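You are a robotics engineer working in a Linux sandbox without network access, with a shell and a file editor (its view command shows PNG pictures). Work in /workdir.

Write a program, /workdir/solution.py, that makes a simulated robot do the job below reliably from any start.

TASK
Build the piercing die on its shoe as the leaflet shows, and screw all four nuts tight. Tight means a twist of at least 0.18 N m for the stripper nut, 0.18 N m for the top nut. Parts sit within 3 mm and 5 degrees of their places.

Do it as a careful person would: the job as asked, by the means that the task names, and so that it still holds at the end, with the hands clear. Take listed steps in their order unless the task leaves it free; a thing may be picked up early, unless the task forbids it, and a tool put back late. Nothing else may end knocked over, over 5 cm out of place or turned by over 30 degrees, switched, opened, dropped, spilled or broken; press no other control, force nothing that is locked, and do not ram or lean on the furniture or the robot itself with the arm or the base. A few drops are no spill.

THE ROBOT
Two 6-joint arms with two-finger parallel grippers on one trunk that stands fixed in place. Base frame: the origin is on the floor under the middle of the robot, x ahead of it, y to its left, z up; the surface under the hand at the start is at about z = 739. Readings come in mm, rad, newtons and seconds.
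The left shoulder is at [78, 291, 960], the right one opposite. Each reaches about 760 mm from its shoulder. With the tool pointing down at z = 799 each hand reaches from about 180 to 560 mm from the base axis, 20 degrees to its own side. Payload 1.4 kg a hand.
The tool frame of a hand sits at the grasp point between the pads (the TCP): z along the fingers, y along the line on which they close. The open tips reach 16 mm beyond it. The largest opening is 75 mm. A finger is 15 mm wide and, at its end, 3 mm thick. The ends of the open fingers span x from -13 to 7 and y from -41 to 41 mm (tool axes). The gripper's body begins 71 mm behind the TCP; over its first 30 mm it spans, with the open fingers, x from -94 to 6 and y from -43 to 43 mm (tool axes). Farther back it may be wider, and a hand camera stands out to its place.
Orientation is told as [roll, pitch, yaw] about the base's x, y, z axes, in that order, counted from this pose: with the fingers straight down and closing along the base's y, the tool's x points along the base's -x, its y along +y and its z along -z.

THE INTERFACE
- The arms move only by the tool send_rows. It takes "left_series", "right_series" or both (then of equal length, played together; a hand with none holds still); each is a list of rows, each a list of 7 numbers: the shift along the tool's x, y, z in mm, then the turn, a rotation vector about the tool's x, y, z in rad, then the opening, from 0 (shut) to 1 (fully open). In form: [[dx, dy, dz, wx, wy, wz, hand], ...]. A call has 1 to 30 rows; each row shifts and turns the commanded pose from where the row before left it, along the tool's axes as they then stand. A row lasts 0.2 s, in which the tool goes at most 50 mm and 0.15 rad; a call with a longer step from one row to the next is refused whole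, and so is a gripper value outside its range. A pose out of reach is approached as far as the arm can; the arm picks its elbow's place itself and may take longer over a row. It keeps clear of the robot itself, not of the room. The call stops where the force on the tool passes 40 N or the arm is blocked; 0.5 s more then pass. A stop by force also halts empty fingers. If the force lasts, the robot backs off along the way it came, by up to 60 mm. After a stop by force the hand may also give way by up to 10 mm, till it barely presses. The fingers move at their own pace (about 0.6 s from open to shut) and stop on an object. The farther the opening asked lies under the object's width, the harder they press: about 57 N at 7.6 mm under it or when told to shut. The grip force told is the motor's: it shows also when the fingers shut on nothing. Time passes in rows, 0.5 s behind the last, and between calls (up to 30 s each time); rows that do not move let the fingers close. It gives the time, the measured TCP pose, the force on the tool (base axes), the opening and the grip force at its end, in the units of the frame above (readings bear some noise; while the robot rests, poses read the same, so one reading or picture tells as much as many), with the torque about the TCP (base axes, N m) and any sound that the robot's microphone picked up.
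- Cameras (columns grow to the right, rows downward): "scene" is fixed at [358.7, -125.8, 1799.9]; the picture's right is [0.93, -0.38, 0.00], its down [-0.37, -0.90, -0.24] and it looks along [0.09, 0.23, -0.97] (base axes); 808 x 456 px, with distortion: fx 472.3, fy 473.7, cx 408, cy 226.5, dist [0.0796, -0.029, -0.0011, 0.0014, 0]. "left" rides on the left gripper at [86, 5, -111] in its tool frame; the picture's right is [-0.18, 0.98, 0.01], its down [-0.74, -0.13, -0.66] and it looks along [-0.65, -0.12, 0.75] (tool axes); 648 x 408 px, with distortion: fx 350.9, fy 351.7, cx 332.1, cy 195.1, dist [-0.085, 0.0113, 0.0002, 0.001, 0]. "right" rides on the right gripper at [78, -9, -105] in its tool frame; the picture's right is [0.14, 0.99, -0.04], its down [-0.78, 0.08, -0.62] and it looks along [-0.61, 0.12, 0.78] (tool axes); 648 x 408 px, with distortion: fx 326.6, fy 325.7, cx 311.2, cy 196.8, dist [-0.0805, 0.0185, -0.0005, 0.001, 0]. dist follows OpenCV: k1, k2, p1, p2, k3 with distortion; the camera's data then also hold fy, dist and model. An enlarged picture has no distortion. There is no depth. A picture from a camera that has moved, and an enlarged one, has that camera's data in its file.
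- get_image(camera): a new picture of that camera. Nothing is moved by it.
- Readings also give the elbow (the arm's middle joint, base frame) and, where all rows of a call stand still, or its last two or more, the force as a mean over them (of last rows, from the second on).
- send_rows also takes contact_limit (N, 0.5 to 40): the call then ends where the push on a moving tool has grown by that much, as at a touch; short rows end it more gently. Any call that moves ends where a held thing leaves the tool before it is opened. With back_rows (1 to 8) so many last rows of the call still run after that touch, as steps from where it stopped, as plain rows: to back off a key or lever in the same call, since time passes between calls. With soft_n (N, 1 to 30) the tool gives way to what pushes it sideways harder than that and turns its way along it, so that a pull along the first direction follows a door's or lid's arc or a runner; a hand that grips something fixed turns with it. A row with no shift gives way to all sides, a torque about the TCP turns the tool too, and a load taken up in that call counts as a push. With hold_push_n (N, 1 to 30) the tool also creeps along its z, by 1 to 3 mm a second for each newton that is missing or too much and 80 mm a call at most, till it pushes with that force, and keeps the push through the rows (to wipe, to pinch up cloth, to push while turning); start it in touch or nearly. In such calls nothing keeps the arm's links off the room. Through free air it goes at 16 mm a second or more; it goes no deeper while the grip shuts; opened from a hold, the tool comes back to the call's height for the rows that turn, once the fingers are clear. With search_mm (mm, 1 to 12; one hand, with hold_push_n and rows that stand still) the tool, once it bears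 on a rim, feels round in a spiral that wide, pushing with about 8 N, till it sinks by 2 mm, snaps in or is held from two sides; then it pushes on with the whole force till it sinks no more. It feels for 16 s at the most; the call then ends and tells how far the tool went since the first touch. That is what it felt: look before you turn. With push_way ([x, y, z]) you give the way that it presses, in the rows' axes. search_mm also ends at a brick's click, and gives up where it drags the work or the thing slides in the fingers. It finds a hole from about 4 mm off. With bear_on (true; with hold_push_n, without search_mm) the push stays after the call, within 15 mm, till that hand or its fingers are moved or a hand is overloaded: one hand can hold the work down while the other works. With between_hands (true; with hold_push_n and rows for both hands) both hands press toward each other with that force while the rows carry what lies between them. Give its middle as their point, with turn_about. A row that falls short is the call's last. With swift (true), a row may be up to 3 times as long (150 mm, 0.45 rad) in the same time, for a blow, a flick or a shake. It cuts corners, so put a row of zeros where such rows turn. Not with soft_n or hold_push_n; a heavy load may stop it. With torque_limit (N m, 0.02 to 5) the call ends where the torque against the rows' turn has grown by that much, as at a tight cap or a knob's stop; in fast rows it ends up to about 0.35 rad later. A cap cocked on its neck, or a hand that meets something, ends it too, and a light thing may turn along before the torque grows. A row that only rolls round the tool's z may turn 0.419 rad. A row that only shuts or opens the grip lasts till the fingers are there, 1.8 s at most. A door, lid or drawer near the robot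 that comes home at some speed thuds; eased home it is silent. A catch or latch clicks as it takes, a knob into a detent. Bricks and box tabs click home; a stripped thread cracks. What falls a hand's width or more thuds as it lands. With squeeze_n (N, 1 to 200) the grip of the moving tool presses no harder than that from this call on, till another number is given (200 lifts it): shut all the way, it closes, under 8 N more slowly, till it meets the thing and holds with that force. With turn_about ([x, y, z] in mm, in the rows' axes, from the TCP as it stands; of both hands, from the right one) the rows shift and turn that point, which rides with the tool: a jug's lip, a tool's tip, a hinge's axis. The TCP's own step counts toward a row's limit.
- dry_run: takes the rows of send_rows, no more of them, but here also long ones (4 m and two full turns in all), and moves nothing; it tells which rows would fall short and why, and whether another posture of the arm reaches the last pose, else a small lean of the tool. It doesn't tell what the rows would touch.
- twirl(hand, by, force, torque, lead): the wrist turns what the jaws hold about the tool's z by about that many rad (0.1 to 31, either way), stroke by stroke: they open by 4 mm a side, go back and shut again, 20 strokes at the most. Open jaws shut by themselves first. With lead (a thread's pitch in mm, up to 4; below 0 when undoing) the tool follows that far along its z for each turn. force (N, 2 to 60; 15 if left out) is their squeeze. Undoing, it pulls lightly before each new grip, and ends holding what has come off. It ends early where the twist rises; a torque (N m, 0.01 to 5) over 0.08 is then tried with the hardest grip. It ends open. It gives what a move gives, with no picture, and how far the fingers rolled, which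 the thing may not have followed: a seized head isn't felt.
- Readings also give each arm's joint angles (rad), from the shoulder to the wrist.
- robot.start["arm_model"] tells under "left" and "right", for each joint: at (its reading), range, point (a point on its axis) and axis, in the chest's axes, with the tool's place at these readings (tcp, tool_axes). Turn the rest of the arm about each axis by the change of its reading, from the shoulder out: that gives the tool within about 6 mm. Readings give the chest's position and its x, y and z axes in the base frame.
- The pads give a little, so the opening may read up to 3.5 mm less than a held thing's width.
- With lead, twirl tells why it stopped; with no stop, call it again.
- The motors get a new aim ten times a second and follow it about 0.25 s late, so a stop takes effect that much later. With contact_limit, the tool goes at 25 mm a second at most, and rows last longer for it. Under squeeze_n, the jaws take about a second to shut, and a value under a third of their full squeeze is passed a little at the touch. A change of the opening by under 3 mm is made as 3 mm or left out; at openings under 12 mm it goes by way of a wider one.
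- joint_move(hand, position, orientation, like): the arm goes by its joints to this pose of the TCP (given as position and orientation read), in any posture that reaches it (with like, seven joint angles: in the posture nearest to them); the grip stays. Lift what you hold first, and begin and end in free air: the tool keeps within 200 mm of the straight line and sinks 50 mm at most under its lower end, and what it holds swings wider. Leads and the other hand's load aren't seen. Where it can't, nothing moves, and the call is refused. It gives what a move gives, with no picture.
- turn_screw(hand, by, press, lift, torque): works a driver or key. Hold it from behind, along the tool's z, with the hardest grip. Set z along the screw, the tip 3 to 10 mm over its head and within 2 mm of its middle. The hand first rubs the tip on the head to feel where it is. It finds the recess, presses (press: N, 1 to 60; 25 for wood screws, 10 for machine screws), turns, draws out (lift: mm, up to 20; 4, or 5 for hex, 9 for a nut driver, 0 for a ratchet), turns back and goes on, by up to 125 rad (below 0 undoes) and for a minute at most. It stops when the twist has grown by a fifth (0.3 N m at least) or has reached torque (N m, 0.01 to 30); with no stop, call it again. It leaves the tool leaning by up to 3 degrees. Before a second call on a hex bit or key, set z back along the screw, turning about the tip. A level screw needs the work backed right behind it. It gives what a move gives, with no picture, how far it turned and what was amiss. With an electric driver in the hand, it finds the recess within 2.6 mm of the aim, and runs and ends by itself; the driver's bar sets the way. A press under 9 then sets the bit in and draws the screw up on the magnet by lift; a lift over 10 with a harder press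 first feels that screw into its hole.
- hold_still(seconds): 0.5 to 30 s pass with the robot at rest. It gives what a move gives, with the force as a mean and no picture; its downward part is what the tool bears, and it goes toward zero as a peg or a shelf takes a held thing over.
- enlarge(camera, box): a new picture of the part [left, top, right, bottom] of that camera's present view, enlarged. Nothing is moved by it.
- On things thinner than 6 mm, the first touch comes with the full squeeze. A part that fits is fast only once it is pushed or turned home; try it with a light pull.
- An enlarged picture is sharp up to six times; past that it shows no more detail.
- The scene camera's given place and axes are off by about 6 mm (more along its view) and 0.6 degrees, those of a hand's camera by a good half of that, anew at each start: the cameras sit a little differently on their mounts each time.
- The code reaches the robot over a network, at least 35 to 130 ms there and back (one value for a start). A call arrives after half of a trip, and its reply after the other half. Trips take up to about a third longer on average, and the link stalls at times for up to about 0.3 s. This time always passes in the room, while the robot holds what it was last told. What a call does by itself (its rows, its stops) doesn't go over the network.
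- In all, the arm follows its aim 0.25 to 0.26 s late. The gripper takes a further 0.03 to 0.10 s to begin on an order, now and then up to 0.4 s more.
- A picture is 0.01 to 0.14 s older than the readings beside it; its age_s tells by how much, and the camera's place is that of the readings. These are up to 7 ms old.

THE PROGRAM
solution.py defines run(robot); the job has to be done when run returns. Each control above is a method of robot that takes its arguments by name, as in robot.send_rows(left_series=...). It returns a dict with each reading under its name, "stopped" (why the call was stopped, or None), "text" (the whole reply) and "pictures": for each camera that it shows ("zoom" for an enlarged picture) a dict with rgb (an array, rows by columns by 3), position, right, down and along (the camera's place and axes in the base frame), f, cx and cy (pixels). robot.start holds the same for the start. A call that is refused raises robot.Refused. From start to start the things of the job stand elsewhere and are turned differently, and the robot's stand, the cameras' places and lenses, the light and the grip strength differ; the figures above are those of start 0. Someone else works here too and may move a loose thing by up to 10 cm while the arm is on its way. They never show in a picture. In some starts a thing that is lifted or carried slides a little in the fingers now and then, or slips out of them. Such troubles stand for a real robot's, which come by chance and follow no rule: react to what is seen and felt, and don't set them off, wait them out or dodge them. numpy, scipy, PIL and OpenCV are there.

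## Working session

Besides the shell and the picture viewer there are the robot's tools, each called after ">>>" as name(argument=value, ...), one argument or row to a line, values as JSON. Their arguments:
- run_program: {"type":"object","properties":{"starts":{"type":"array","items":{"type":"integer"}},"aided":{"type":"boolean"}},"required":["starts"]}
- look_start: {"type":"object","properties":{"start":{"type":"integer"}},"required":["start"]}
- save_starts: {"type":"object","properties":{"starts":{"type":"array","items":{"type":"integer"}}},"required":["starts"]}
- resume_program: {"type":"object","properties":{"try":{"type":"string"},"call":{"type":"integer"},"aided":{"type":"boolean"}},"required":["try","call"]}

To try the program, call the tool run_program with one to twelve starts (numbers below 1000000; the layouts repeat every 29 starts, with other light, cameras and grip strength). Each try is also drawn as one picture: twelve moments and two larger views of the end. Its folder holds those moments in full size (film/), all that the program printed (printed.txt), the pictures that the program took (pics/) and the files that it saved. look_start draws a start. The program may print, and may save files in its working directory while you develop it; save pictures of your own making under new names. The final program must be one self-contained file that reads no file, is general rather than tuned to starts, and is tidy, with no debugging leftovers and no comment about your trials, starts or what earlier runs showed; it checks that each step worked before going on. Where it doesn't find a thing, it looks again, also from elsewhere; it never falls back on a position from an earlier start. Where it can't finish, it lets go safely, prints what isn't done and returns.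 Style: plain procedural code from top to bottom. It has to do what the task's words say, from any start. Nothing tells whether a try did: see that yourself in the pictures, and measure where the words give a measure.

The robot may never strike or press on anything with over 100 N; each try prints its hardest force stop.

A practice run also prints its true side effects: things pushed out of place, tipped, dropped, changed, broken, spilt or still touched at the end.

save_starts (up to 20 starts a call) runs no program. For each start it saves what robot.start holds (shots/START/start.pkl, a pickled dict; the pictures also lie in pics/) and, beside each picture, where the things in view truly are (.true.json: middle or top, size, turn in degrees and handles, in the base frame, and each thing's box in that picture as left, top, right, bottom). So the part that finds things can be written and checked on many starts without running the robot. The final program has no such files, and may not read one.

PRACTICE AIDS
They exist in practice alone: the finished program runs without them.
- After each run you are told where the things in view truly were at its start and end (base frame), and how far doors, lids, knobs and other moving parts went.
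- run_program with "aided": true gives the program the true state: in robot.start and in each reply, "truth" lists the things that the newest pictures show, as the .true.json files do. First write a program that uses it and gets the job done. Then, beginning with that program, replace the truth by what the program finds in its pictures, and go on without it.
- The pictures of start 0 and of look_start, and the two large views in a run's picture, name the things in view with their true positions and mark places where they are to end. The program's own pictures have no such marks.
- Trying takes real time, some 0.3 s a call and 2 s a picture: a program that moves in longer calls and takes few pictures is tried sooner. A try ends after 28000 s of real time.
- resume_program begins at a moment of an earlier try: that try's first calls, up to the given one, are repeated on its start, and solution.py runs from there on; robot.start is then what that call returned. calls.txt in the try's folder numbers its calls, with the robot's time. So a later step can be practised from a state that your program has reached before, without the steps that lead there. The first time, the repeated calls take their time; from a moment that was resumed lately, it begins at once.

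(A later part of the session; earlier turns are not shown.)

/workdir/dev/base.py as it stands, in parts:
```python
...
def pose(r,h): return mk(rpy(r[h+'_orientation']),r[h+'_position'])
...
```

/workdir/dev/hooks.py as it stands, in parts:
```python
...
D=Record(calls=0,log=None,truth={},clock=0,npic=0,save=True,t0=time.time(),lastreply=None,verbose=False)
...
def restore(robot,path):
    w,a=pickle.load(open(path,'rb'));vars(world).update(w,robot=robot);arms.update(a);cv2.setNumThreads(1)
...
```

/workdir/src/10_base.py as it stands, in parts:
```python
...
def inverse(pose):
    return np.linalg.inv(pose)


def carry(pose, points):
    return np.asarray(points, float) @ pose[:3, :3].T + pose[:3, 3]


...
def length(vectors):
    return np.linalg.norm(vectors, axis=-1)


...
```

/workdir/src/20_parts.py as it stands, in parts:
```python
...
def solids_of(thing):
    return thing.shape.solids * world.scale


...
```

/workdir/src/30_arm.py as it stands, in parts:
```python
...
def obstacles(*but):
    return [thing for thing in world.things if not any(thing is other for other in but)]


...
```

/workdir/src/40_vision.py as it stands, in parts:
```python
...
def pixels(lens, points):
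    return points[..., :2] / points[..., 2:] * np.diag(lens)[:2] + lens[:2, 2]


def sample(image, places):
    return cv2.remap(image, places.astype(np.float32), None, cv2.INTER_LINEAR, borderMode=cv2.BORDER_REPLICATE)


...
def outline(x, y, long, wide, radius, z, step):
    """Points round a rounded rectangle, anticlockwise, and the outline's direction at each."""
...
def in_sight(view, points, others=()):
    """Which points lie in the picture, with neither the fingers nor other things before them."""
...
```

```bash
cd /workdir && tail -24 runs/031_start12/log.txt | cut -c1-220
```

```text
right_finger_force: 0.0
right_joint angles: [0.531, 0.977, 0.0, 0.654, 1.429, 1.497, 0.475]
right_elbow: [265.8, -178.9, 1108.0]
right joints allow a turn about the tool's z of: [1.571, -0.175]
chest position: [-0.1, -0.1, 959.9]
chest axes: [[1.0, 0.0, 0.0], [0.0, 1.0, 0.0], [0.0, 0.0, 1.0]]
[42 52] 0 0 -150 760 right hand would fall short: row 13, 14, 15, 16, 17, 18, 19, 20, 21, 22, 23 (row 13: the arm would meet the robot's body; short by 4.0 mm and 0.0 rad; no clear posture re
[42 52] 0 0 -150 790 right hand would fall short: row 14, 15, 16, 17, 18, 19, 20, 21, 22, 23 (row 14: the arm would meet the robot's body; short by 12.0 mm and 0.0 rad; no clear posture reach
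[42 52] 0 0 -150 820 right hand would fall short: row 14, 15, 16, 17, 18, 19, 20, 21, 22, 23 (row 14: the arm would meet the robot's body; short by 11.0 mm and 0.0 rad; no clear posture reach
[42 52] 0 0 -150 850 right hand would fall short: row 22, 23 (row 22: the arm would meet the robot's body; short by 11.0 mm and 0.0 rad; no clear posture reaches the last pose from here)
[42 52] 0 0 -150 900 every row is in reach
[42 52] 0 0.5 -150 760 right hand would fall short: row 1, 2, 3, 4, 5, 6, 7, 8, 9, 10, 11, 12, 13, 14, 15, 16, 17, 18, 19, 20, 21, 22, 23 (row 1: the arm would meet the robot's body; short by 1
[42 52] 0 0 0 900 every row is in reach
[42 52] 0 0 0 790 right hand would fall short: row 14, 15, 16, 17, 18, 19, 20, 21, 22, 23 (row 14: the arm would meet the robot's body; short by 11.0 mm and 0.0 rad; no clear posture reach
[42 52] 1.57 0 -150 760 right hand would fall short: row 8, 9, 10, 11, 12, 13, 14, 15, 16, 17, 18, 19, 20, 21, 22, 23 (row 8: the arm would meet the robot's body; short by 5.0 mm and 0.0 rad; no
[42 52] 1.57 0 -150 820 right hand would fall short: row 10, 11, 12, 13, 14, 15, 16, 17, 18, 19, 20, 21, 22, 23 (row 10: the arm would meet the robot's body; short by 5.0 mm and 0.0 rad; no clea
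[42 52] 1.57 0 -300 760 right hand would fall short: row 8, 9, 10, 11, 12, 13, 14, 15, 16, 17, 18, 19, 20, 21, 22, 23 (row 8: the arm would meet the robot's body; short by 6.0 mm and 0.0 rad; no
[42 52] -1.57 0 -300 760 right hand would fall short: row 8, 9, 10, 11, 12, 13, 14, 15, 16, 17, 18, 19, 20, 21, 22, 23 (row 8: the arm would meet the robot's body; short by 7.0 mm and 0.0 rad; no
[42 52] 0 0 -300 760 right hand would fall short: row 10, 11, 12, 13, 14, 15, 16, 17, 18, 19, 20, 21, 22, 23 (row 10: the arm would meet the robot's body; short by 11.0 mm and 0.0 rad; no cle
[42 52] 0 0 -300 860 right hand would fall short: row 11, 12, 13, 14, 15, 16, 17, 18, 19, 20, 21, 22, 23 (row 11: the arm would meet the robot's body; short by 12.0 mm and 0.0 rad; no clear p
[42 52] 0 0 -300 940 right hand would fall short: row 19, 20, 21, 22, 23 (row 19: joint 4 at its end (1 is at the shoulder); short by 8.0 mm and 0.0 rad; no clear posture reaches the last pos
[42 52] 0 0 -450 780 right hand would fall short: row 13, 14, 15, 16, 17, 18, 19, 20, 21, 22, 23 (row 13: the arm would meet the robot's body; short by 4.0 mm and 0.0 rad; no clear posture re
[42 52] 0 0 -520 780 every row is in reach
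[42 52] end cpu 1.43 wall 40.12
```

```bash
cd /workdir && grep -E "^\[42" runs/031_start12/log.txt | head -1 | cut -c1-300; grep -E " 0.5 -150" runs/031_start12/log.txt | cut -c150-260; ls runs | tail -2
```

```text
[42 52] [19.29 11.1  -5.57  2.4  -4.4   0.99] [ 0.53  0.97  0.43  1.52  0.08 -0.49] [ 0.53  0.98  0.41  1.43  0.07 -0.47] [-0.03  0.02  0.02  0.07  0.   -0.01] : 75.0
 arm would meet the robot's body; short by 1
030_start9
031_start12
```

```bash
cd /workdir
cat > tmp/sv.py <<'E'
SRC='/workdir/src'
exec(open('/workdir/dev/hooks.py').read())
D.quiet=1;log=print
def load(d):
    restore(None,d+'/state_cal.pkl');S=pickle.load(open(d+'/survey.pkl','rb'))
    for t in world.things: t.shape=SHAPES[t.kind]
    return S
DIRS=sorted(os.path.dirname(f) for f in glob.glob('/workdir/runs/*/survey.pkl'))
E
cat > tmp/col.py <<'E'
exec(open('/workdir/tmp/sv.py').read())
C={}
for d in DIRS:
    S=load(d)
    for v in S['views']:
        for t in world.things:
            x,y,l,w,r,f,top,c=solids_of(t)[0];P=carry(t.pose,outline(x,y,l-3,w-3,max(r-3,.1),top,3)[0])
            ok=in_sight(v,P,[u for u in obstacles(t) if u.kind!='stand'])
            if ok.mean()>.9 and length((P[0]-v.pose[:3,3])[:2])<300:
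                c=np.median(sample(v.rgb,pixels(v.lens,carry(inverse(v.pose),P[ok]))[None])[0],0);s=c.sum()+20
                C.setdefault(t.kind,[]).append([(c[0]-c[1])/s,(c[1]-c[2])/s,c.mean()])
for k,c in C.items():
    p=np.percentile(c,[2,15,50,85,98],axis=0);print('%-15s'%k,len(c),p[:,0],p[:,1],p[:,2].round())
S=load(DIRS[4]);cv2.imwrite('tmp/a.png',np.vstack([np.hstack([v.rgb for v in S['views'][i:i+3]]) for i in range(0,12,3)])[...,::-1]);print(DIRS[4])
E
python3 tmp/col.py
```

```text
die button      32 [-0.1  -0.05  0.04  0.08  0.1 ] [0.05 0.08 0.14 0.21 0.22] [ 48.  61.  81. 110. 136.]
strip guide     37 [-0.07 -0.04 -0.02  0.    0.01] [-0.01  0.01  0.02  0.04  0.05] [35. 41. 53. 75. 92.]
top nut         15 [-0.04 -0.02 -0.01  0.01  0.02] [-0.01  0.01  0.02  0.04  0.07] [ 38.  42.  58.  76. 101.]
stripper plate  15 [-0.1  -0.03  0.07  0.13  0.14] [0.05 0.06 0.08 0.1  0.15] [ 55.  59.  77.  93. 117.]
headed punch    37 [-0.08 -0.05 -0.01  0.01  0.02] [-0.01 -0.    0.01  0.06  0.07] [30. 35. 50. 85. 90.]
die spring      31 [-0.04 -0.02  0.1   0.22  0.28] [-0.03  0.01  0.03  0.05  0.07] [41. 51. 66. 86. 92.]
stripper nut    19 [-0.09 -0.05  0.01  0.08  0.11] [0.05 0.07 0.13 0.19 0.2 ] [ 48.  60.  94. 134. 170.]
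shoe            8 [-0.03 -0.03 -0.01  0.01  0.01] [0.   0.   0.02 0.03 0.03] [ 66.  68.  89. 114. 119.]
punch plate     13 [-0.05 -0.03  0.01  0.02  0.03] [0.   0.01 0.01 0.03 0.05] [ 94. 101. 123. 146. 172.]
guide pillar    31 [-0.09 -0.03  0.01  0.02  0.14] [0.01 0.02 0.02 0.05 0.07] [ 67.  86. 109. 138. 178.]
rack            5 [-0.03 -0.02 -0.    0.01  0.02] [0.05 0.05 0.07 0.07 0.07] [59. 62. 67. 79. 85.]
backing plate   17 [-0.08 -0.06 -0.04 -0.03 -0.02] [-0.06 -0.04 -0.02  0.01  0.04] [ 56.  71.  78.  90. 105.]
/workdir/runs/030_start3
```

View /workdir/tmp/a.png

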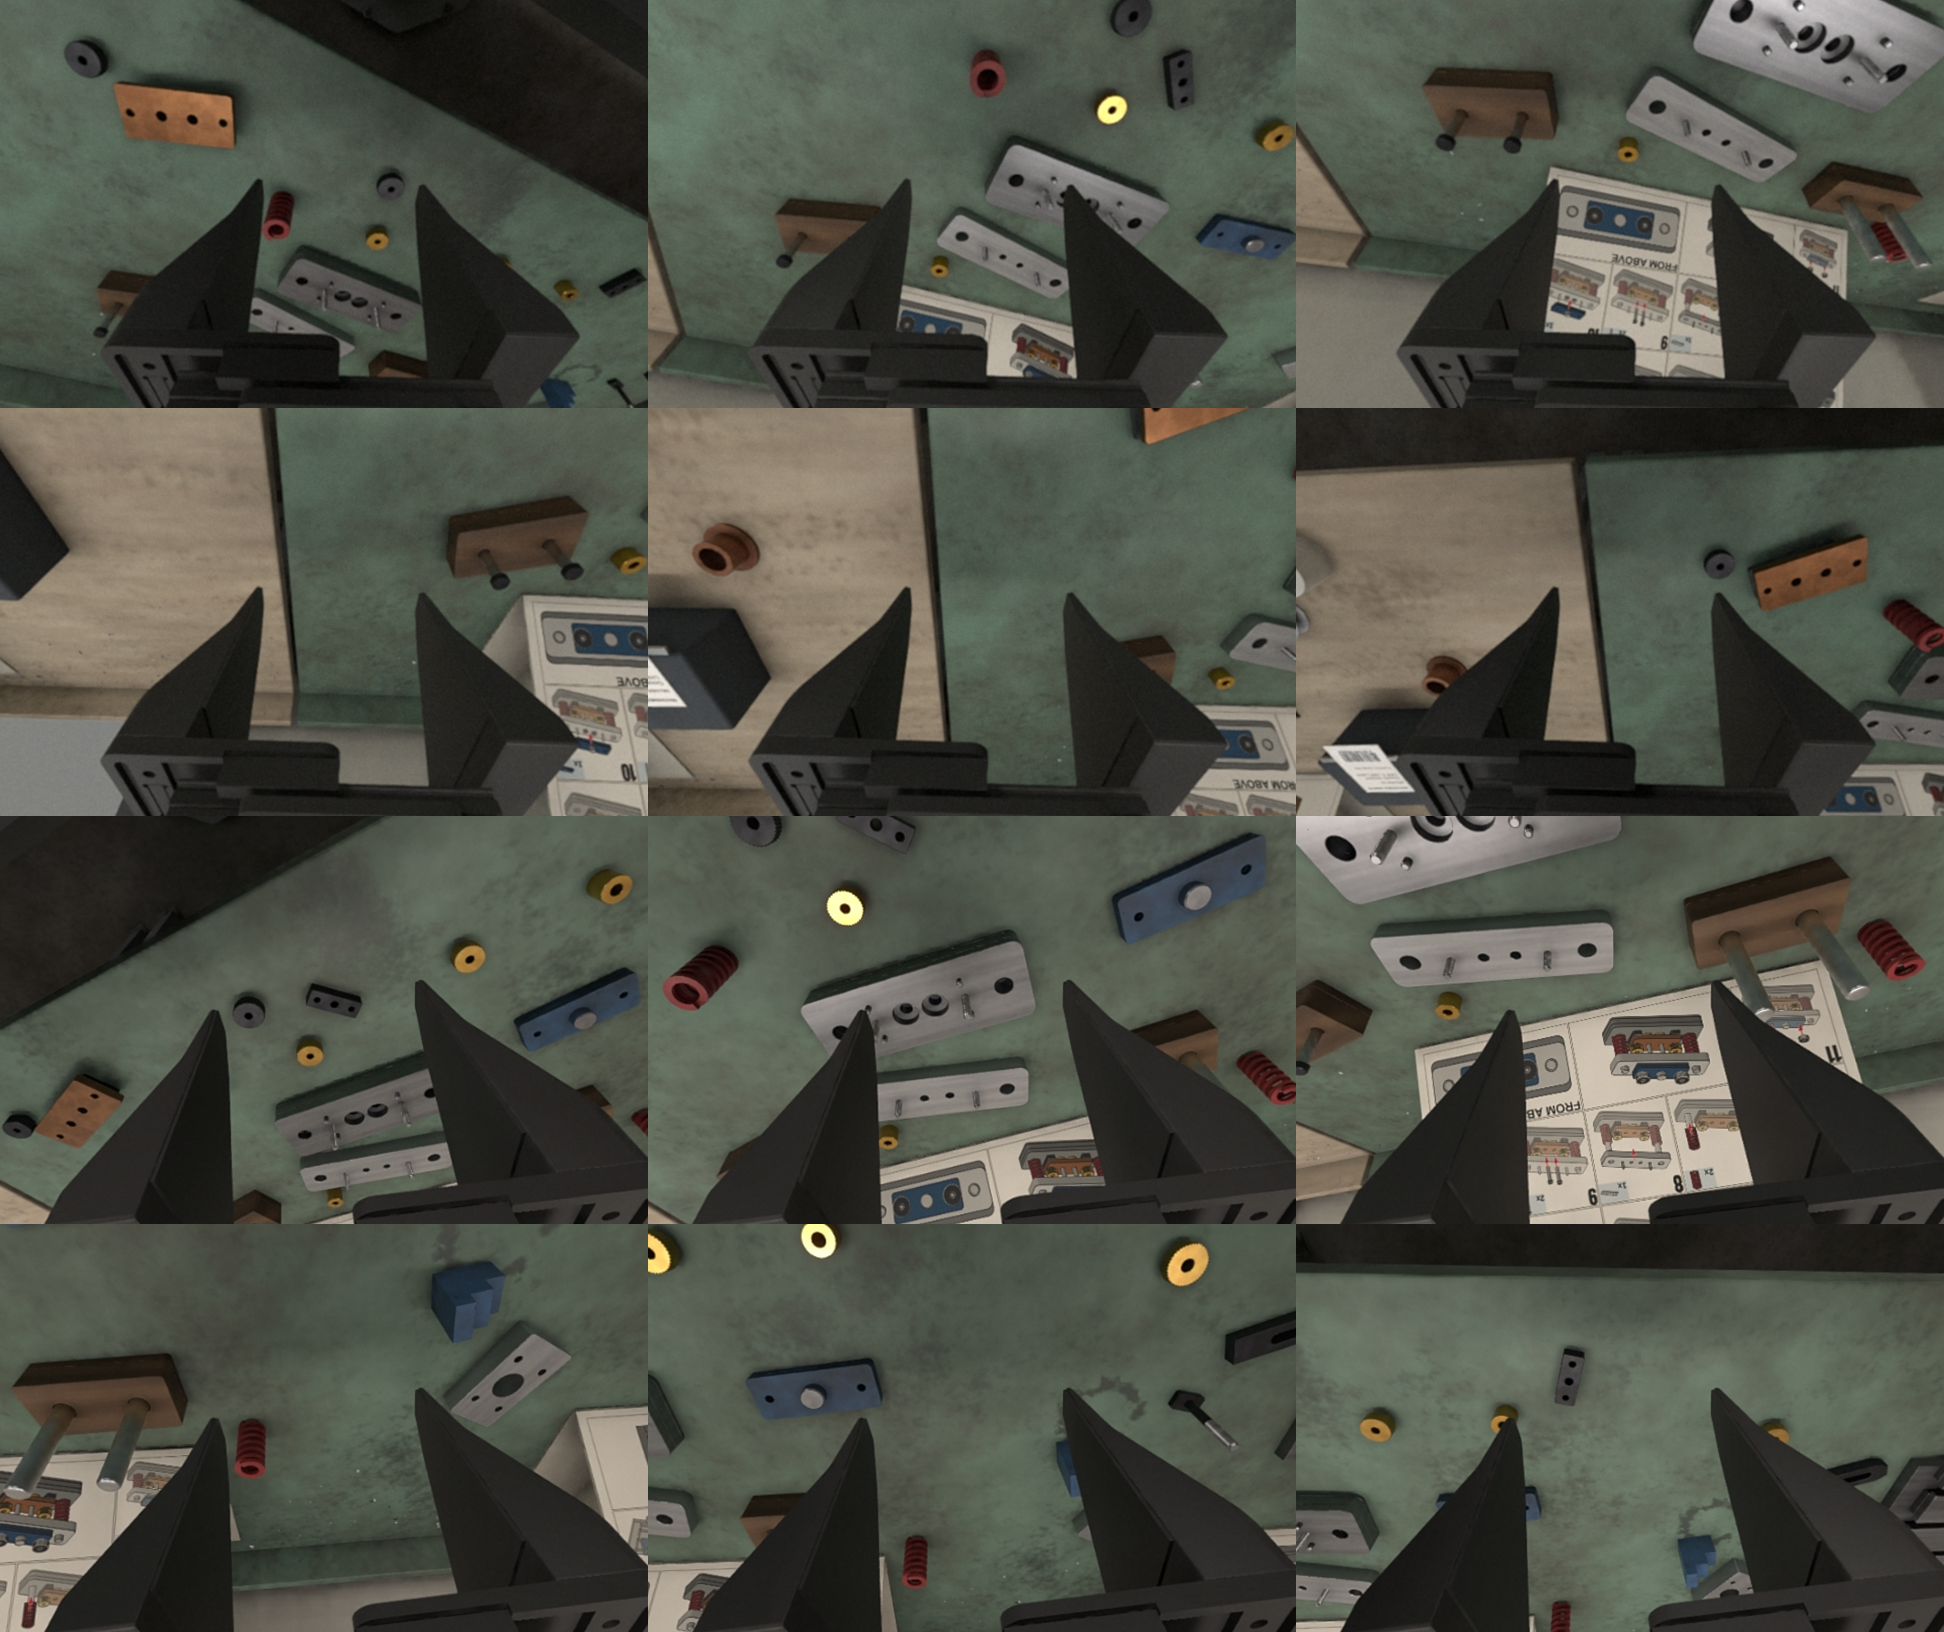

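```bash
cd /workdir && ls && wc -l src/*.py dev/*.py && cat src/10_base.py src/20_parts.py
```

```text
dev
pics
runs
shots
solution.py
src
start0
tmp
   96 src/10_base.py
   78 src/20_parts.py
  232 src/30_arm.py
  276 src/40_vision.py
  150 src/50_calib.py
   26 src/55_survey.py
  109 src/60_plan.py
  291 src/70_handle.py
   45 src/80_job.py
   44 dev/base.py
   13 dev/ed.py
   83 dev/hooks.py
   11 dev/sh.py
  163 dev/vis0.py
 1617 total
"""Builds the piercing die on its shoe and screws its four nuts tight.

Lengths are in mm and angles in rad. A pose is a 4 x 4 matrix; the pose of a
part has its origin in the middle of the part's foot, with z up.
"""
from types import SimpleNamespace as Record

import cv2
import numpy as np

HANDS = ('left', 'right')
UP = np.array([0., 0., 1.])

world = Record()
arms = {}


class Unfinished(Exception):
    """A step that could not be done."""


class Missing(Exception):
    """A thing, given as the argument, is not where it should be."""


# ---------------------------------------------------------------- geometry

def rotation(vector):
    return cv2.Rodrigues(np.asarray(vector, float))[0]


def rotation_vector(pose):
    return cv2.Rodrigues(np.ascontiguousarray(pose[:3, :3]))[0].ravel()


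def frame(place=(0, 0, 0), axes=np.eye(3)):
    pose = np.eye(4)
    pose[:3, :3], pose[:3, 3] = axes, place
    return pose


def upright(place, yaw=0.):
    return frame(place, rotation(yaw * UP))


def inverse(pose):
    return np.linalg.inv(pose)


def carry(pose, points):
    return np.asarray(points, float) @ pose[:3, :3].T + pose[:3, 3]


def shifted(pose, shift):
    return frame(shift) @ pose


def turned(pose, vector, about=None):
    """The pose turned by a rotation vector about a point (its own origin if none is given)."""
    about = pose[:3, 3] if about is None else np.asarray(about, float)
    return frame(about, rotation(vector)) @ frame(-about) @ pose


def difference(start, end):
    """Shift and rotation vector from one pose to another, in the base's axes."""
    return np.r_[end[:3, 3] - start[:3, 3], rotation_vector(end[:3, :3] @ start[:3, :3].T)]


def stepped(pose, step):
    return shifted(turned(pose, step[3:]), step[:3])


def yaw_of(pose):
    return np.arctan2(pose[1, 0], pose[0, 0])


def lean_of(pose):
    return np.arccos(np.clip(pose[2, 2], -1, 1))


def wrapped(angle, period=2 * np.pi):
    return (angle + period / 2) % period - period / 2


def length(vectors):
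    return np.linalg.norm(vectors, axis=-1)


def unit(vectors):
    return vectors / (length(vectors)[..., None] + 1e-12)


def tool_axes(yaw, tilt):
    """Fingers down, camera behind them as seen along yaw, then tilted to point forward."""
    return rotation(yaw * UP) @ rotation([0, np.pi - tilt, 0])


# ------------------------------------------------------------------- parts
# Shapes at nominal size; the true size is measured as one factor, world.scale.
# A solid is an upright prism with rounded corners:
# (x, y, half length, half width, corner radius, foot, top, chamfer at the top).
# A hole is (x, y, diameter, height of its rim).
# A grip is (x, y, height of the finger tips, width, closing direction or None for any).
# A handle is a grip that serves only to bring a part nearer.

def rod(x, y, diameter, foot, top, chamfer=0.):
    return (x, y, diameter / 2, diameter / 2, diameter / 2, foot, top, chamfer)


def slab(long, wide, radius, foot, top):
    return (0, 0, long / 2, wide / 2, radius, foot, top, 0.)


def hole_pair(x, diameter, height):
    return [(x, 0, diameter, height), (-x, 0, diameter, height)]


def shape(solids, holes=(), grips=(), handles=()):
    circular = all(s[0] == s[1] == 0 and s[2] == s[3] == s[4] for s in solids)
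    return Record(solids=np.array(solids, float), holes=list(holes), grips=list(grips), handles=list(handles), circular=circular,
                  top=max(s[6] for s in solids), radius=max(np.hypot(s[2] - s[4], s[3] - s[4]) + s[4] for s in solids))


ACROSS, ALONG = 0., np.pi / 2
SHAPES = {
    'shoe': shape([slab(172, 66, 8, 0, 22)] + [rod(x, 0, 5.9, 22, 48.3, 1.1) for x in (36, -36)]
                  + [rod(x, y, 5, 22, 29, 1.1) for x in (36, -36) for y in (15, -15)],
                  hole_pair(66, 14.6, 22) + hole_pair(12, 20.6, 22), [], [(x, 0, 32, 5.9, None) for x in (36, -36)]),
    'die button': shape([rod(0, 0, 19.8, 0, 16)], [(0, 0, 8.6, 16)], [(0, 0, 10, 19.8, None)]),
    'strip guide': shape([slab(16, 44, 1.5, 0, 11)], [(0, 0, 6.8, 11), (0, 15, 5.8, 11), (0, -15, 5.8, 11)],
                         [(0, 0, 3.5, 44, ACROSS), (0, 0, 3.5, 16, ALONG)]),
    'stripper plate': shape([slab(88, 44, 3, 0, 8)], hole_pair(36, 6.8, 8) + hole_pair(12, 8.6, 8),
                            [(0, 0, -2, 44, ACROSS), (0, 0, 3, 44, ACROSS)]),
    'stripper nut': shape([rod(0, 0, 23.4, 4, 14), rod(0, 0, 16, 0, 4)], [(0, 0, 6.8, 14)], [(0, 0, 4.5, 23.6, None)]),
    'guide pillar': shape([rod(0, 0, 13.8, 0, 92, 1.5)], [], [(0, 0, 48, 13.8, None)]),
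    'die spring': shape([rod(0, 0, 24.6, 1, 50)], [], [(0, 0, 28, 24.6, None)]),
    'punch plate': shape([slab(172, 50, 8, 0, 16)] + [rod(x, 0, 5.9, 16, 34, 1.1) for x in (36, -36)],
                         hole_pair(66, 14.6, 16) + hole_pair(12, 8.6, 16), [(0, 0, 3.5, 50, ACROSS)],
                         [(x, 0, 19.5, 5.9, None) for x in (36, -36)]),
    'headed punch': shape([rod(0, 0, 12.8, 54, 59), rod(0, 0, 7.8, 0, 54)], [], [(0, 0, 52, 12.8, None)]),
    'backing plate': shape([slab(96, 38, 4, 0, 10.5), rod(0, 0, 18, 10.5, 20, 1)], hole_pair(36, 6.8, 10.5),
                           [(0, 0, 3.5, 38, ACROSS), (0, 0, 13.5, 18, None)]),
    'top nut': shape([rod(0, 0, 25.4, 4, 14), rod(0, 0, 16, 0, 4)], [(0, 0, 6.8, 14)], [(0, 0, 4.5, 25.6, None)]),
    'rack': shape([slab(106, 50, 3, 0, 30)]),
    'stand': shape([slab(100, 56, 3, 0, 10)]),
}


# The leaflet's steps: the part, its places along the base part, the heights over the base part's foot
# at which it first touches and at which it is home, and the push that takes it there.
STEPS = [Record(kind=kind, places=places, base=base, entry=entry, home=home, push=push) for kind, places, base, entry, home, push in (
    ('die button', (12, -12), 'shoe', 22, 14, 30),
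    ('strip guide', (36, -36), 'shoe', 48.3, 22, 10),
    ('stripper plate', (0,), 'shoe', 48.3, 33, 10),
    ('stripper nut', (36, -36), 'shoe', 48.3, 41, 6),
    ('guide pillar', (66, -66), 'shoe', 22, 4, 30),
    ('die spring', (66, -66), 'shoe', 96, 22, 8),
    ('punch plate', (0,), 'shoe', 96, 72, 10),
    ('headed punch', (12, -12), 'punch plate', 16, -38, 8),
    ('backing plate', (0,), 'punch plate', 34, 16, 10),
    ('top nut', (36, -36), 'punch plate', 34, 26.5, 6))]


def new_thing(kind, pose):
    return Record(kind=kind, shape=SHAPES[kind], pose=pose, seat=None)


def solids_of(thing):
    return thing.shape.solids * world.scale


def top_of(thing):
    return thing.pose[2, 3] + thing.shape.top * world.scale
```

```bash
cd /workdir && cat src/30_arm.py
```

```text
# -------------------------------------------------------------------- arms
# Joints: swing, shoulder, elbow (0 when straight), wrist pitch, wrist sway, wrist roll.
# The readings come from the motors; arm.offset is what the true joints have more than they.

SHOULDERS = {'left': np.array([60., 300., 960.]), 'right': np.array([60., -300., 960.])}
SHOULDER_OFFSET, UPPER_ARM, FOREARM, WRIST_LINK, ELBOW_BEND = 20., 264., 252.3, 73.8, .2399
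WRIST_IN_TOOL = np.array([-44., 0., -166.4])
LOWEST = np.array([-2.5, -1.5, .25, -1.52, -1.5, -2.04])
HIGHEST = np.array([2.5, 2.0, 2.75, 1.52, 1.5, 2.04])
JOINT_LAG = np.array([.0012, .0035, .001, .007, .008, .0095])
FULL_OPENING = 75.
TIP = np.array([1., 0., 16.])
POSE_WEIGHTS = np.array([1, 1, 1, 100, 100, 100])


def joints_of(hand, poses):
    """Inverse kinematics, also of stacked poses; out of reach the elbow comes out as 0."""
    x, y, z, place = (poses[..., :3, i] for i in range(4))
    wrist = place + WRIST_IN_TOOL[0] * x + WRIST_IN_TOOL[2] * z - SHOULDERS[hand]
    swing = np.arctan2(wrist[..., 1], wrist[..., 0])
    cos, sin = np.cos(swing), np.sin(swing)
    x_side, y_side, z_side = (axis[..., 1] * cos - axis[..., 0] * sin for axis in (x, y, z))
    pitch = np.arctan2(z[..., 0] * cos + z[..., 1] * sin, z[..., 2]) % (2 * np.pi)
    out = np.hypot(wrist[..., 0], wrist[..., 1]) - SHOULDER_OFFSET - WRIST_LINK * np.sin(pitch)
    high = wrist[..., 2] - WRIST_LINK * np.cos(pitch)
    elbow = np.arccos(np.clip((out ** 2 + high ** 2 - UPPER_ARM ** 2 - FOREARM ** 2) / (2 * UPPER_ARM * FOREARM), -1, 1))
    shoulder = np.arctan2(out, high) - np.arctan2(FOREARM * np.sin(elbow), UPPER_ARM + FOREARM * np.cos(elbow))
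    return np.stack([swing, shoulder, elbow, pitch - shoulder - elbow - ELBOW_BEND,
                     np.arcsin(np.clip(z_side, -1, 1)), np.arctan2(-x_side, y_side)], -1)


def kinematics(hand, joints):
    """The tool's pose at these joint angles, and its Jacobian."""
    swing, shoulder, elbow, bend, sway, roll = joints
    ahead, side = np.array([np.cos(swing), np.sin(swing), 0]), np.array([-np.sin(swing), np.cos(swing), 0])
    points = [SHOULDERS[hand], SHOULDERS[hand] + SHOULDER_OFFSET * ahead]
    for link, angle in ((UPPER_ARM, shoulder), (FOREARM, shoulder + elbow), (WRIST_LINK, shoulder + elbow + ELBOW_BEND + bend)):
        along = np.sin(angle) * ahead + np.cos(angle) * UP
        points.append(points[-1] + link * along)
    across = np.cos(angle) * ahead - np.sin(angle) * UP
    z = np.cos(sway) * along + np.sin(sway) * side
    level = np.cos(sway) * side - np.sin(sway) * along
    axes = np.array([np.cos(roll) * across - np.sin(roll) * level, np.cos(roll) * level + np.sin(roll) * across, z]).T
    pose = frame(points[-1] - axes @ WRIST_IN_TOOL, axes)
    hinges = np.array([UP, side, side, side, -across, -z])
    return pose, np.hstack([np.cross(hinges, pose[:3, 3] - np.array(points + points[-1:])), hinges]).T


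def joint_margin(arm, poses):
    """How far the joint nearest to its limit is from it at these true poses."""
    true = joints_of(arm.hand, poses)
    joints = true - arm.offset
    return np.minimum(joints - LOWEST, HIGHEST - joints).min(-1)


def motor_pose(arm, pose):
    return kinematics(arm.hand, joints_of(arm.hand, pose) - arm.offset)[0]


def true_pose(arm, reading):
    return kinematics(arm.hand, joints_of(arm.hand, reading) + arm.offset)[0]


def take_readings(reply):
    for hand, arm in arms.items():
        roll, pitch, yaw = reply[hand + '_orientation']
        axes = rotation([0, 0, yaw]) @ rotation([0, pitch, 0]) @ rotation([roll, 0, 0]) @ np.diag([-1., 1., -1.])
        arm.reading = frame(reply[hand + '_position'], axes)
        arm.pose = true_pose(arm, arm.reading)
        arm.opening = reply[hand + '_opening']
        arm.force = np.array(reply.get(hand + '_mean force', reply[hand + '_contact_force']))
        arm.torque = np.array(reply[hand + '_ft_torque'])
        if arm.held:
            arm.held.pose = arm.pose @ arm.hold


def row_to(arm, command):
    """The row that takes the robot's commanded pose to this one, in the tenths of a mm that it counts in."""
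    step = inverse(arm.command) @ command
    row = np.r_[step[:3, 3].round(1), rotation_vector(step).round(5), arm.grip / FULL_OPENING]
    arm.command = arm.command @ frame(row[:3], rotation(row[3:6]))
    return row.tolist()


def play(arm, poses, rest=1, **limits):
    """Sends a row for each of these true poses, leading each joint by its friction, and then rows of rest."""
    joints = joints_of(arm.hand, arm.reading)
    rows, commands = [], [arm.command]
    for pose in poses:
        wanted = joints_of(arm.hand, pose) - arm.offset
        wanted += JOINT_LAG * np.clip((wanted - joints) / .001, -1, 1)
        joints = np.clip(joints, wanted - JOINT_LAG, wanted + JOINT_LAG)
        move = difference(arm.command, kinematics(arm.hand, wanted)[0])
        count = 1 + int(max(length(move[:3]) / 49, length(move[3:]) / .149) / (3 if limits.get('swift') else 1))
        rows += [row_to(arm, stepped(commands[-1], move * (i + 1) / count)) for i in range(count)]
        commands.append(arm.command)
        arm.aim = pose
    rows += [row_to(arm, arm.command)] * rest
    for first in range(0, len(rows), 30):
        reply = world.robot.send_rows(**{arm.hand + '_series': rows[first:first + 30]}, **limits)
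        take_readings(reply)
        if reply['stopped'] or any('out of reach' in key for key in reply):
            way = [stepped(a, difference(a, b) * part) for a, b in zip(commands, commands[1:]) for part in np.arange(0, 1, .1)]
            arm.command = min(way + commands[-1:], key=lambda command: length(difference(command, arm.reading) * POSE_WEIGHTS))
            arm.aim = true_pose(arm, arm.command)
            break
    if arm.held and arm.opening < .5 * arm.width:
        thing, arm.held = arm.held, None
        raise Missing(thing)
    return reply


def gentle(count):
    """Shares of a way, row by row, with a gentle start and end."""
    speeds = np.minimum(1, .4 * np.minimum(np.arange(count) + 1, count - np.arange(count)))
    return np.cumsum(speeds) / speeds.sum()


def paced(path, step, turn):
    """Poses along a path of poses, at most a step and a turn apart."""
    moves = np.array([difference(a, b) for a, b in zip(path, path[1:])])
    marks = np.r_[0, np.cumsum(np.maximum(length(moves[:, :3]) / step, length(moves[:, 3:]) / turn) + 1e-9)]
    places = np.interp(gentle(int(np.ceil(marks[-1] + min(marks[-1], 1.5)))) * marks[-1], marks, np.arange(len(path)))
    legs = np.minimum(places.astype(int), len(moves) - 1)
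    return [stepped(path[leg], moves[leg] * (place - leg)) for leg, place in zip(legs, places)]


def glide(arm, goal, step=15., rest=1, **limits):
    """Moves the aim in a straight line."""
    return play(arm, paced([arm.aim, goal], step, .13), rest, **limits)


def set_grip(arm, opening, rest=3, **limits):
    arm.grip = float(np.clip(opening, 0, FULL_OPENING))
    play(arm, [], rest, **limits)


def within_reach(arm, pose):
    """The pose, pitched forward and drawn in as far as the joints ask for."""
    ahead = unit((pose[:3, 3] - SHOULDERS[arm.hand]) * [1, 1, 0])
    for _ in range(60):
        joints = joints_of(arm.hand, pose) - arm.offset
        if joints[2] > LOWEST[2] and joints[3] < HIGHEST[3]:
            break
        pose = shifted(turned(pose, .015 * np.cross(ahead, UP)), -.5 * ahead)
    return kinematics(arm.hand, np.clip(joints, LOWEST, HIGHEST) + arm.offset)[0]


def travel(arm, goal, step=35.):
    """Moves to a goal over everything that stands on the bench: up, across and down."""
    for _ in range(3):
        play(arm, paced(free_path(arm, goal), step, .13))
        if length(difference(arm.pose, goal)[:3]) < 14:
            arm.command = stepped(arm.command, difference(arm.aim, arm.pose) * .3)
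            return
        arm.aim = arm.pose
    raise Unfinished('the %s arm is held up on its way' % arm.hand)


def free_path(arm, goal):
    ends = (within_reach(arm, arm.aim), goal)
    for height in np.arange(min(end[2, 3] for end in ends), world.table + 330, 20):
        columns = [[end] + [within_reach(arm, shifted(end, rise * UP))
                            for rise in np.arange(height - end[2, 3], 0, -20)[::-1]] for end in ends]
        first, last = (joints_of(arm.hand, column[-1]) for column in columns)
        across = [kinematics(arm.hand, joints)[0] for joints in np.linspace(first, last, 3 + int(abs(last - first).max() / .06))]
        across = [within_reach(arm, shifted(pose, max(0, height - pose[2, 3]) * UP)) for pose in across]
        room = clearance(np.array(across), body_points(arm), obstacles(arm.held))
        away = np.min([length(np.array(across)[:, :3, 3] - end[:3, 3]) for end in ends], 0)
        if np.all(room > np.minimum(25, .5 * away - 2)):
            break
    return [arm.aim] + columns[0] + across[1:-1] + columns[1][::-1]


# -------------------------------------------------------------- collisions

# Sections of a finger: z, x of its front edge, thickness; its back is flat.
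FINGER = np.array([[16, -4, 3.4], [6, -13, 5.2], [-11, -26, 8.2], [-54, -52, 25.5], [-71, -60, 25.5]])
FINGER_BACK = 6.5


def hand_points(arm, opening, grain=3.):
    """Balls (x, y, z, radius) that cover the hand, in the tool's frame."""
    balls = []
    for z in np.r_[np.arange(16, -20, -.8 * grain), np.arange(-20, -70, -2 * grain)]:
        front, thick = (np.interp(-z, -FINGER[:, 0], FINGER[:, i]) for i in (1, 2))
        corners = np.array([(front, 0), (front, thick), (FINGER_BACK, thick), (FINGER_BACK, 0)])
        rim = [point for a, b in zip(corners, corners[1:])
               for point in np.linspace(a, b, 1 + int(length(b - a) / grain / (1.4 if z > -20 else 3)), endpoint=False)]
        balls += [(x, side * (opening / 2 + y), z, 0) for x, y in rim + [corners[-1]] for side in (1, -1)]
    balls += [(x, y, -76, 13) for x in (-80, -55, -30, -5) for y in (-36, -18, 0, 18, 36)]
    balls += [(-44, y, -112, 12) for y in (-90, -70, 70, 90)]
    eye = arm.mount[:3, 3] - 10 * arm.mount[:3, 2]
    balls += [(*eye, 30), (45, 0, -125, 24), (-44, 0, -120, 52), (*WRIST_IN_TOOL, 50)]
    return np.array(balls, float)


def body_points(arm):
    """Balls that cover the hand and the underside of what it holds."""
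    balls = hand_points(arm, max(arm.opening, arm.grip), 8)
    if arm.held:
        long, wide = solids_of(arm.held)[0, 2:4]
        foot = [(x, y, 0) for x in np.linspace(-long, long, 7) for y in (-wide, 0, wide)]
        balls = np.vstack([balls, np.c_[carry(arm.hold, foot), np.zeros(len(foot))]])
    return balls


def obstacles(*but):
    return [thing for thing in world.things if not any(thing is other for other in but)]


def clearance(poses, balls, things, bench=True):
    """Least distance of the balls, at each of the tool's poses, from the things and all that is under them."""
    points = (balls[:, :3] @ poses[:, :3, :3].transpose(0, 2, 1) + poses[:, None, :3, 3]).astype(np.float32)
    radii = np.broadcast_to(balls[:, 3], points.shape[:2])
    room = points[..., 2] - world.table - radii if bench else np.full(radii.shape, 30.)
    for thing in things:
        near = points[..., 2] - radii < top_of(thing) + 30
        for axis in (0, 1):
            near &= abs(points[..., axis] - thing.pose[axis, 3]) - radii < thing.shape.radius * world.scale + 30
        if near.any():
            local = carry(inverse(upright(thing.pose[:3, 3], yaw_of(thing.pose))), points[near])
            gap = room[near]
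            for x, y, long, wide, radius, _, top, _ in solids_of(thing):
                flat = length(np.maximum(abs(local[:, :2] - [x, y]) - [long - radius, wide - radius], 0)) - radius
                high = local[:, 2] - top
                outside = np.hypot(np.maximum(flat, 0), np.maximum(high, 0))
                gap = np.minimum(gap, outside + np.minimum(np.maximum(flat, high), 0) - radii[near])
            room[near] = gap
    return room.min(1)
```

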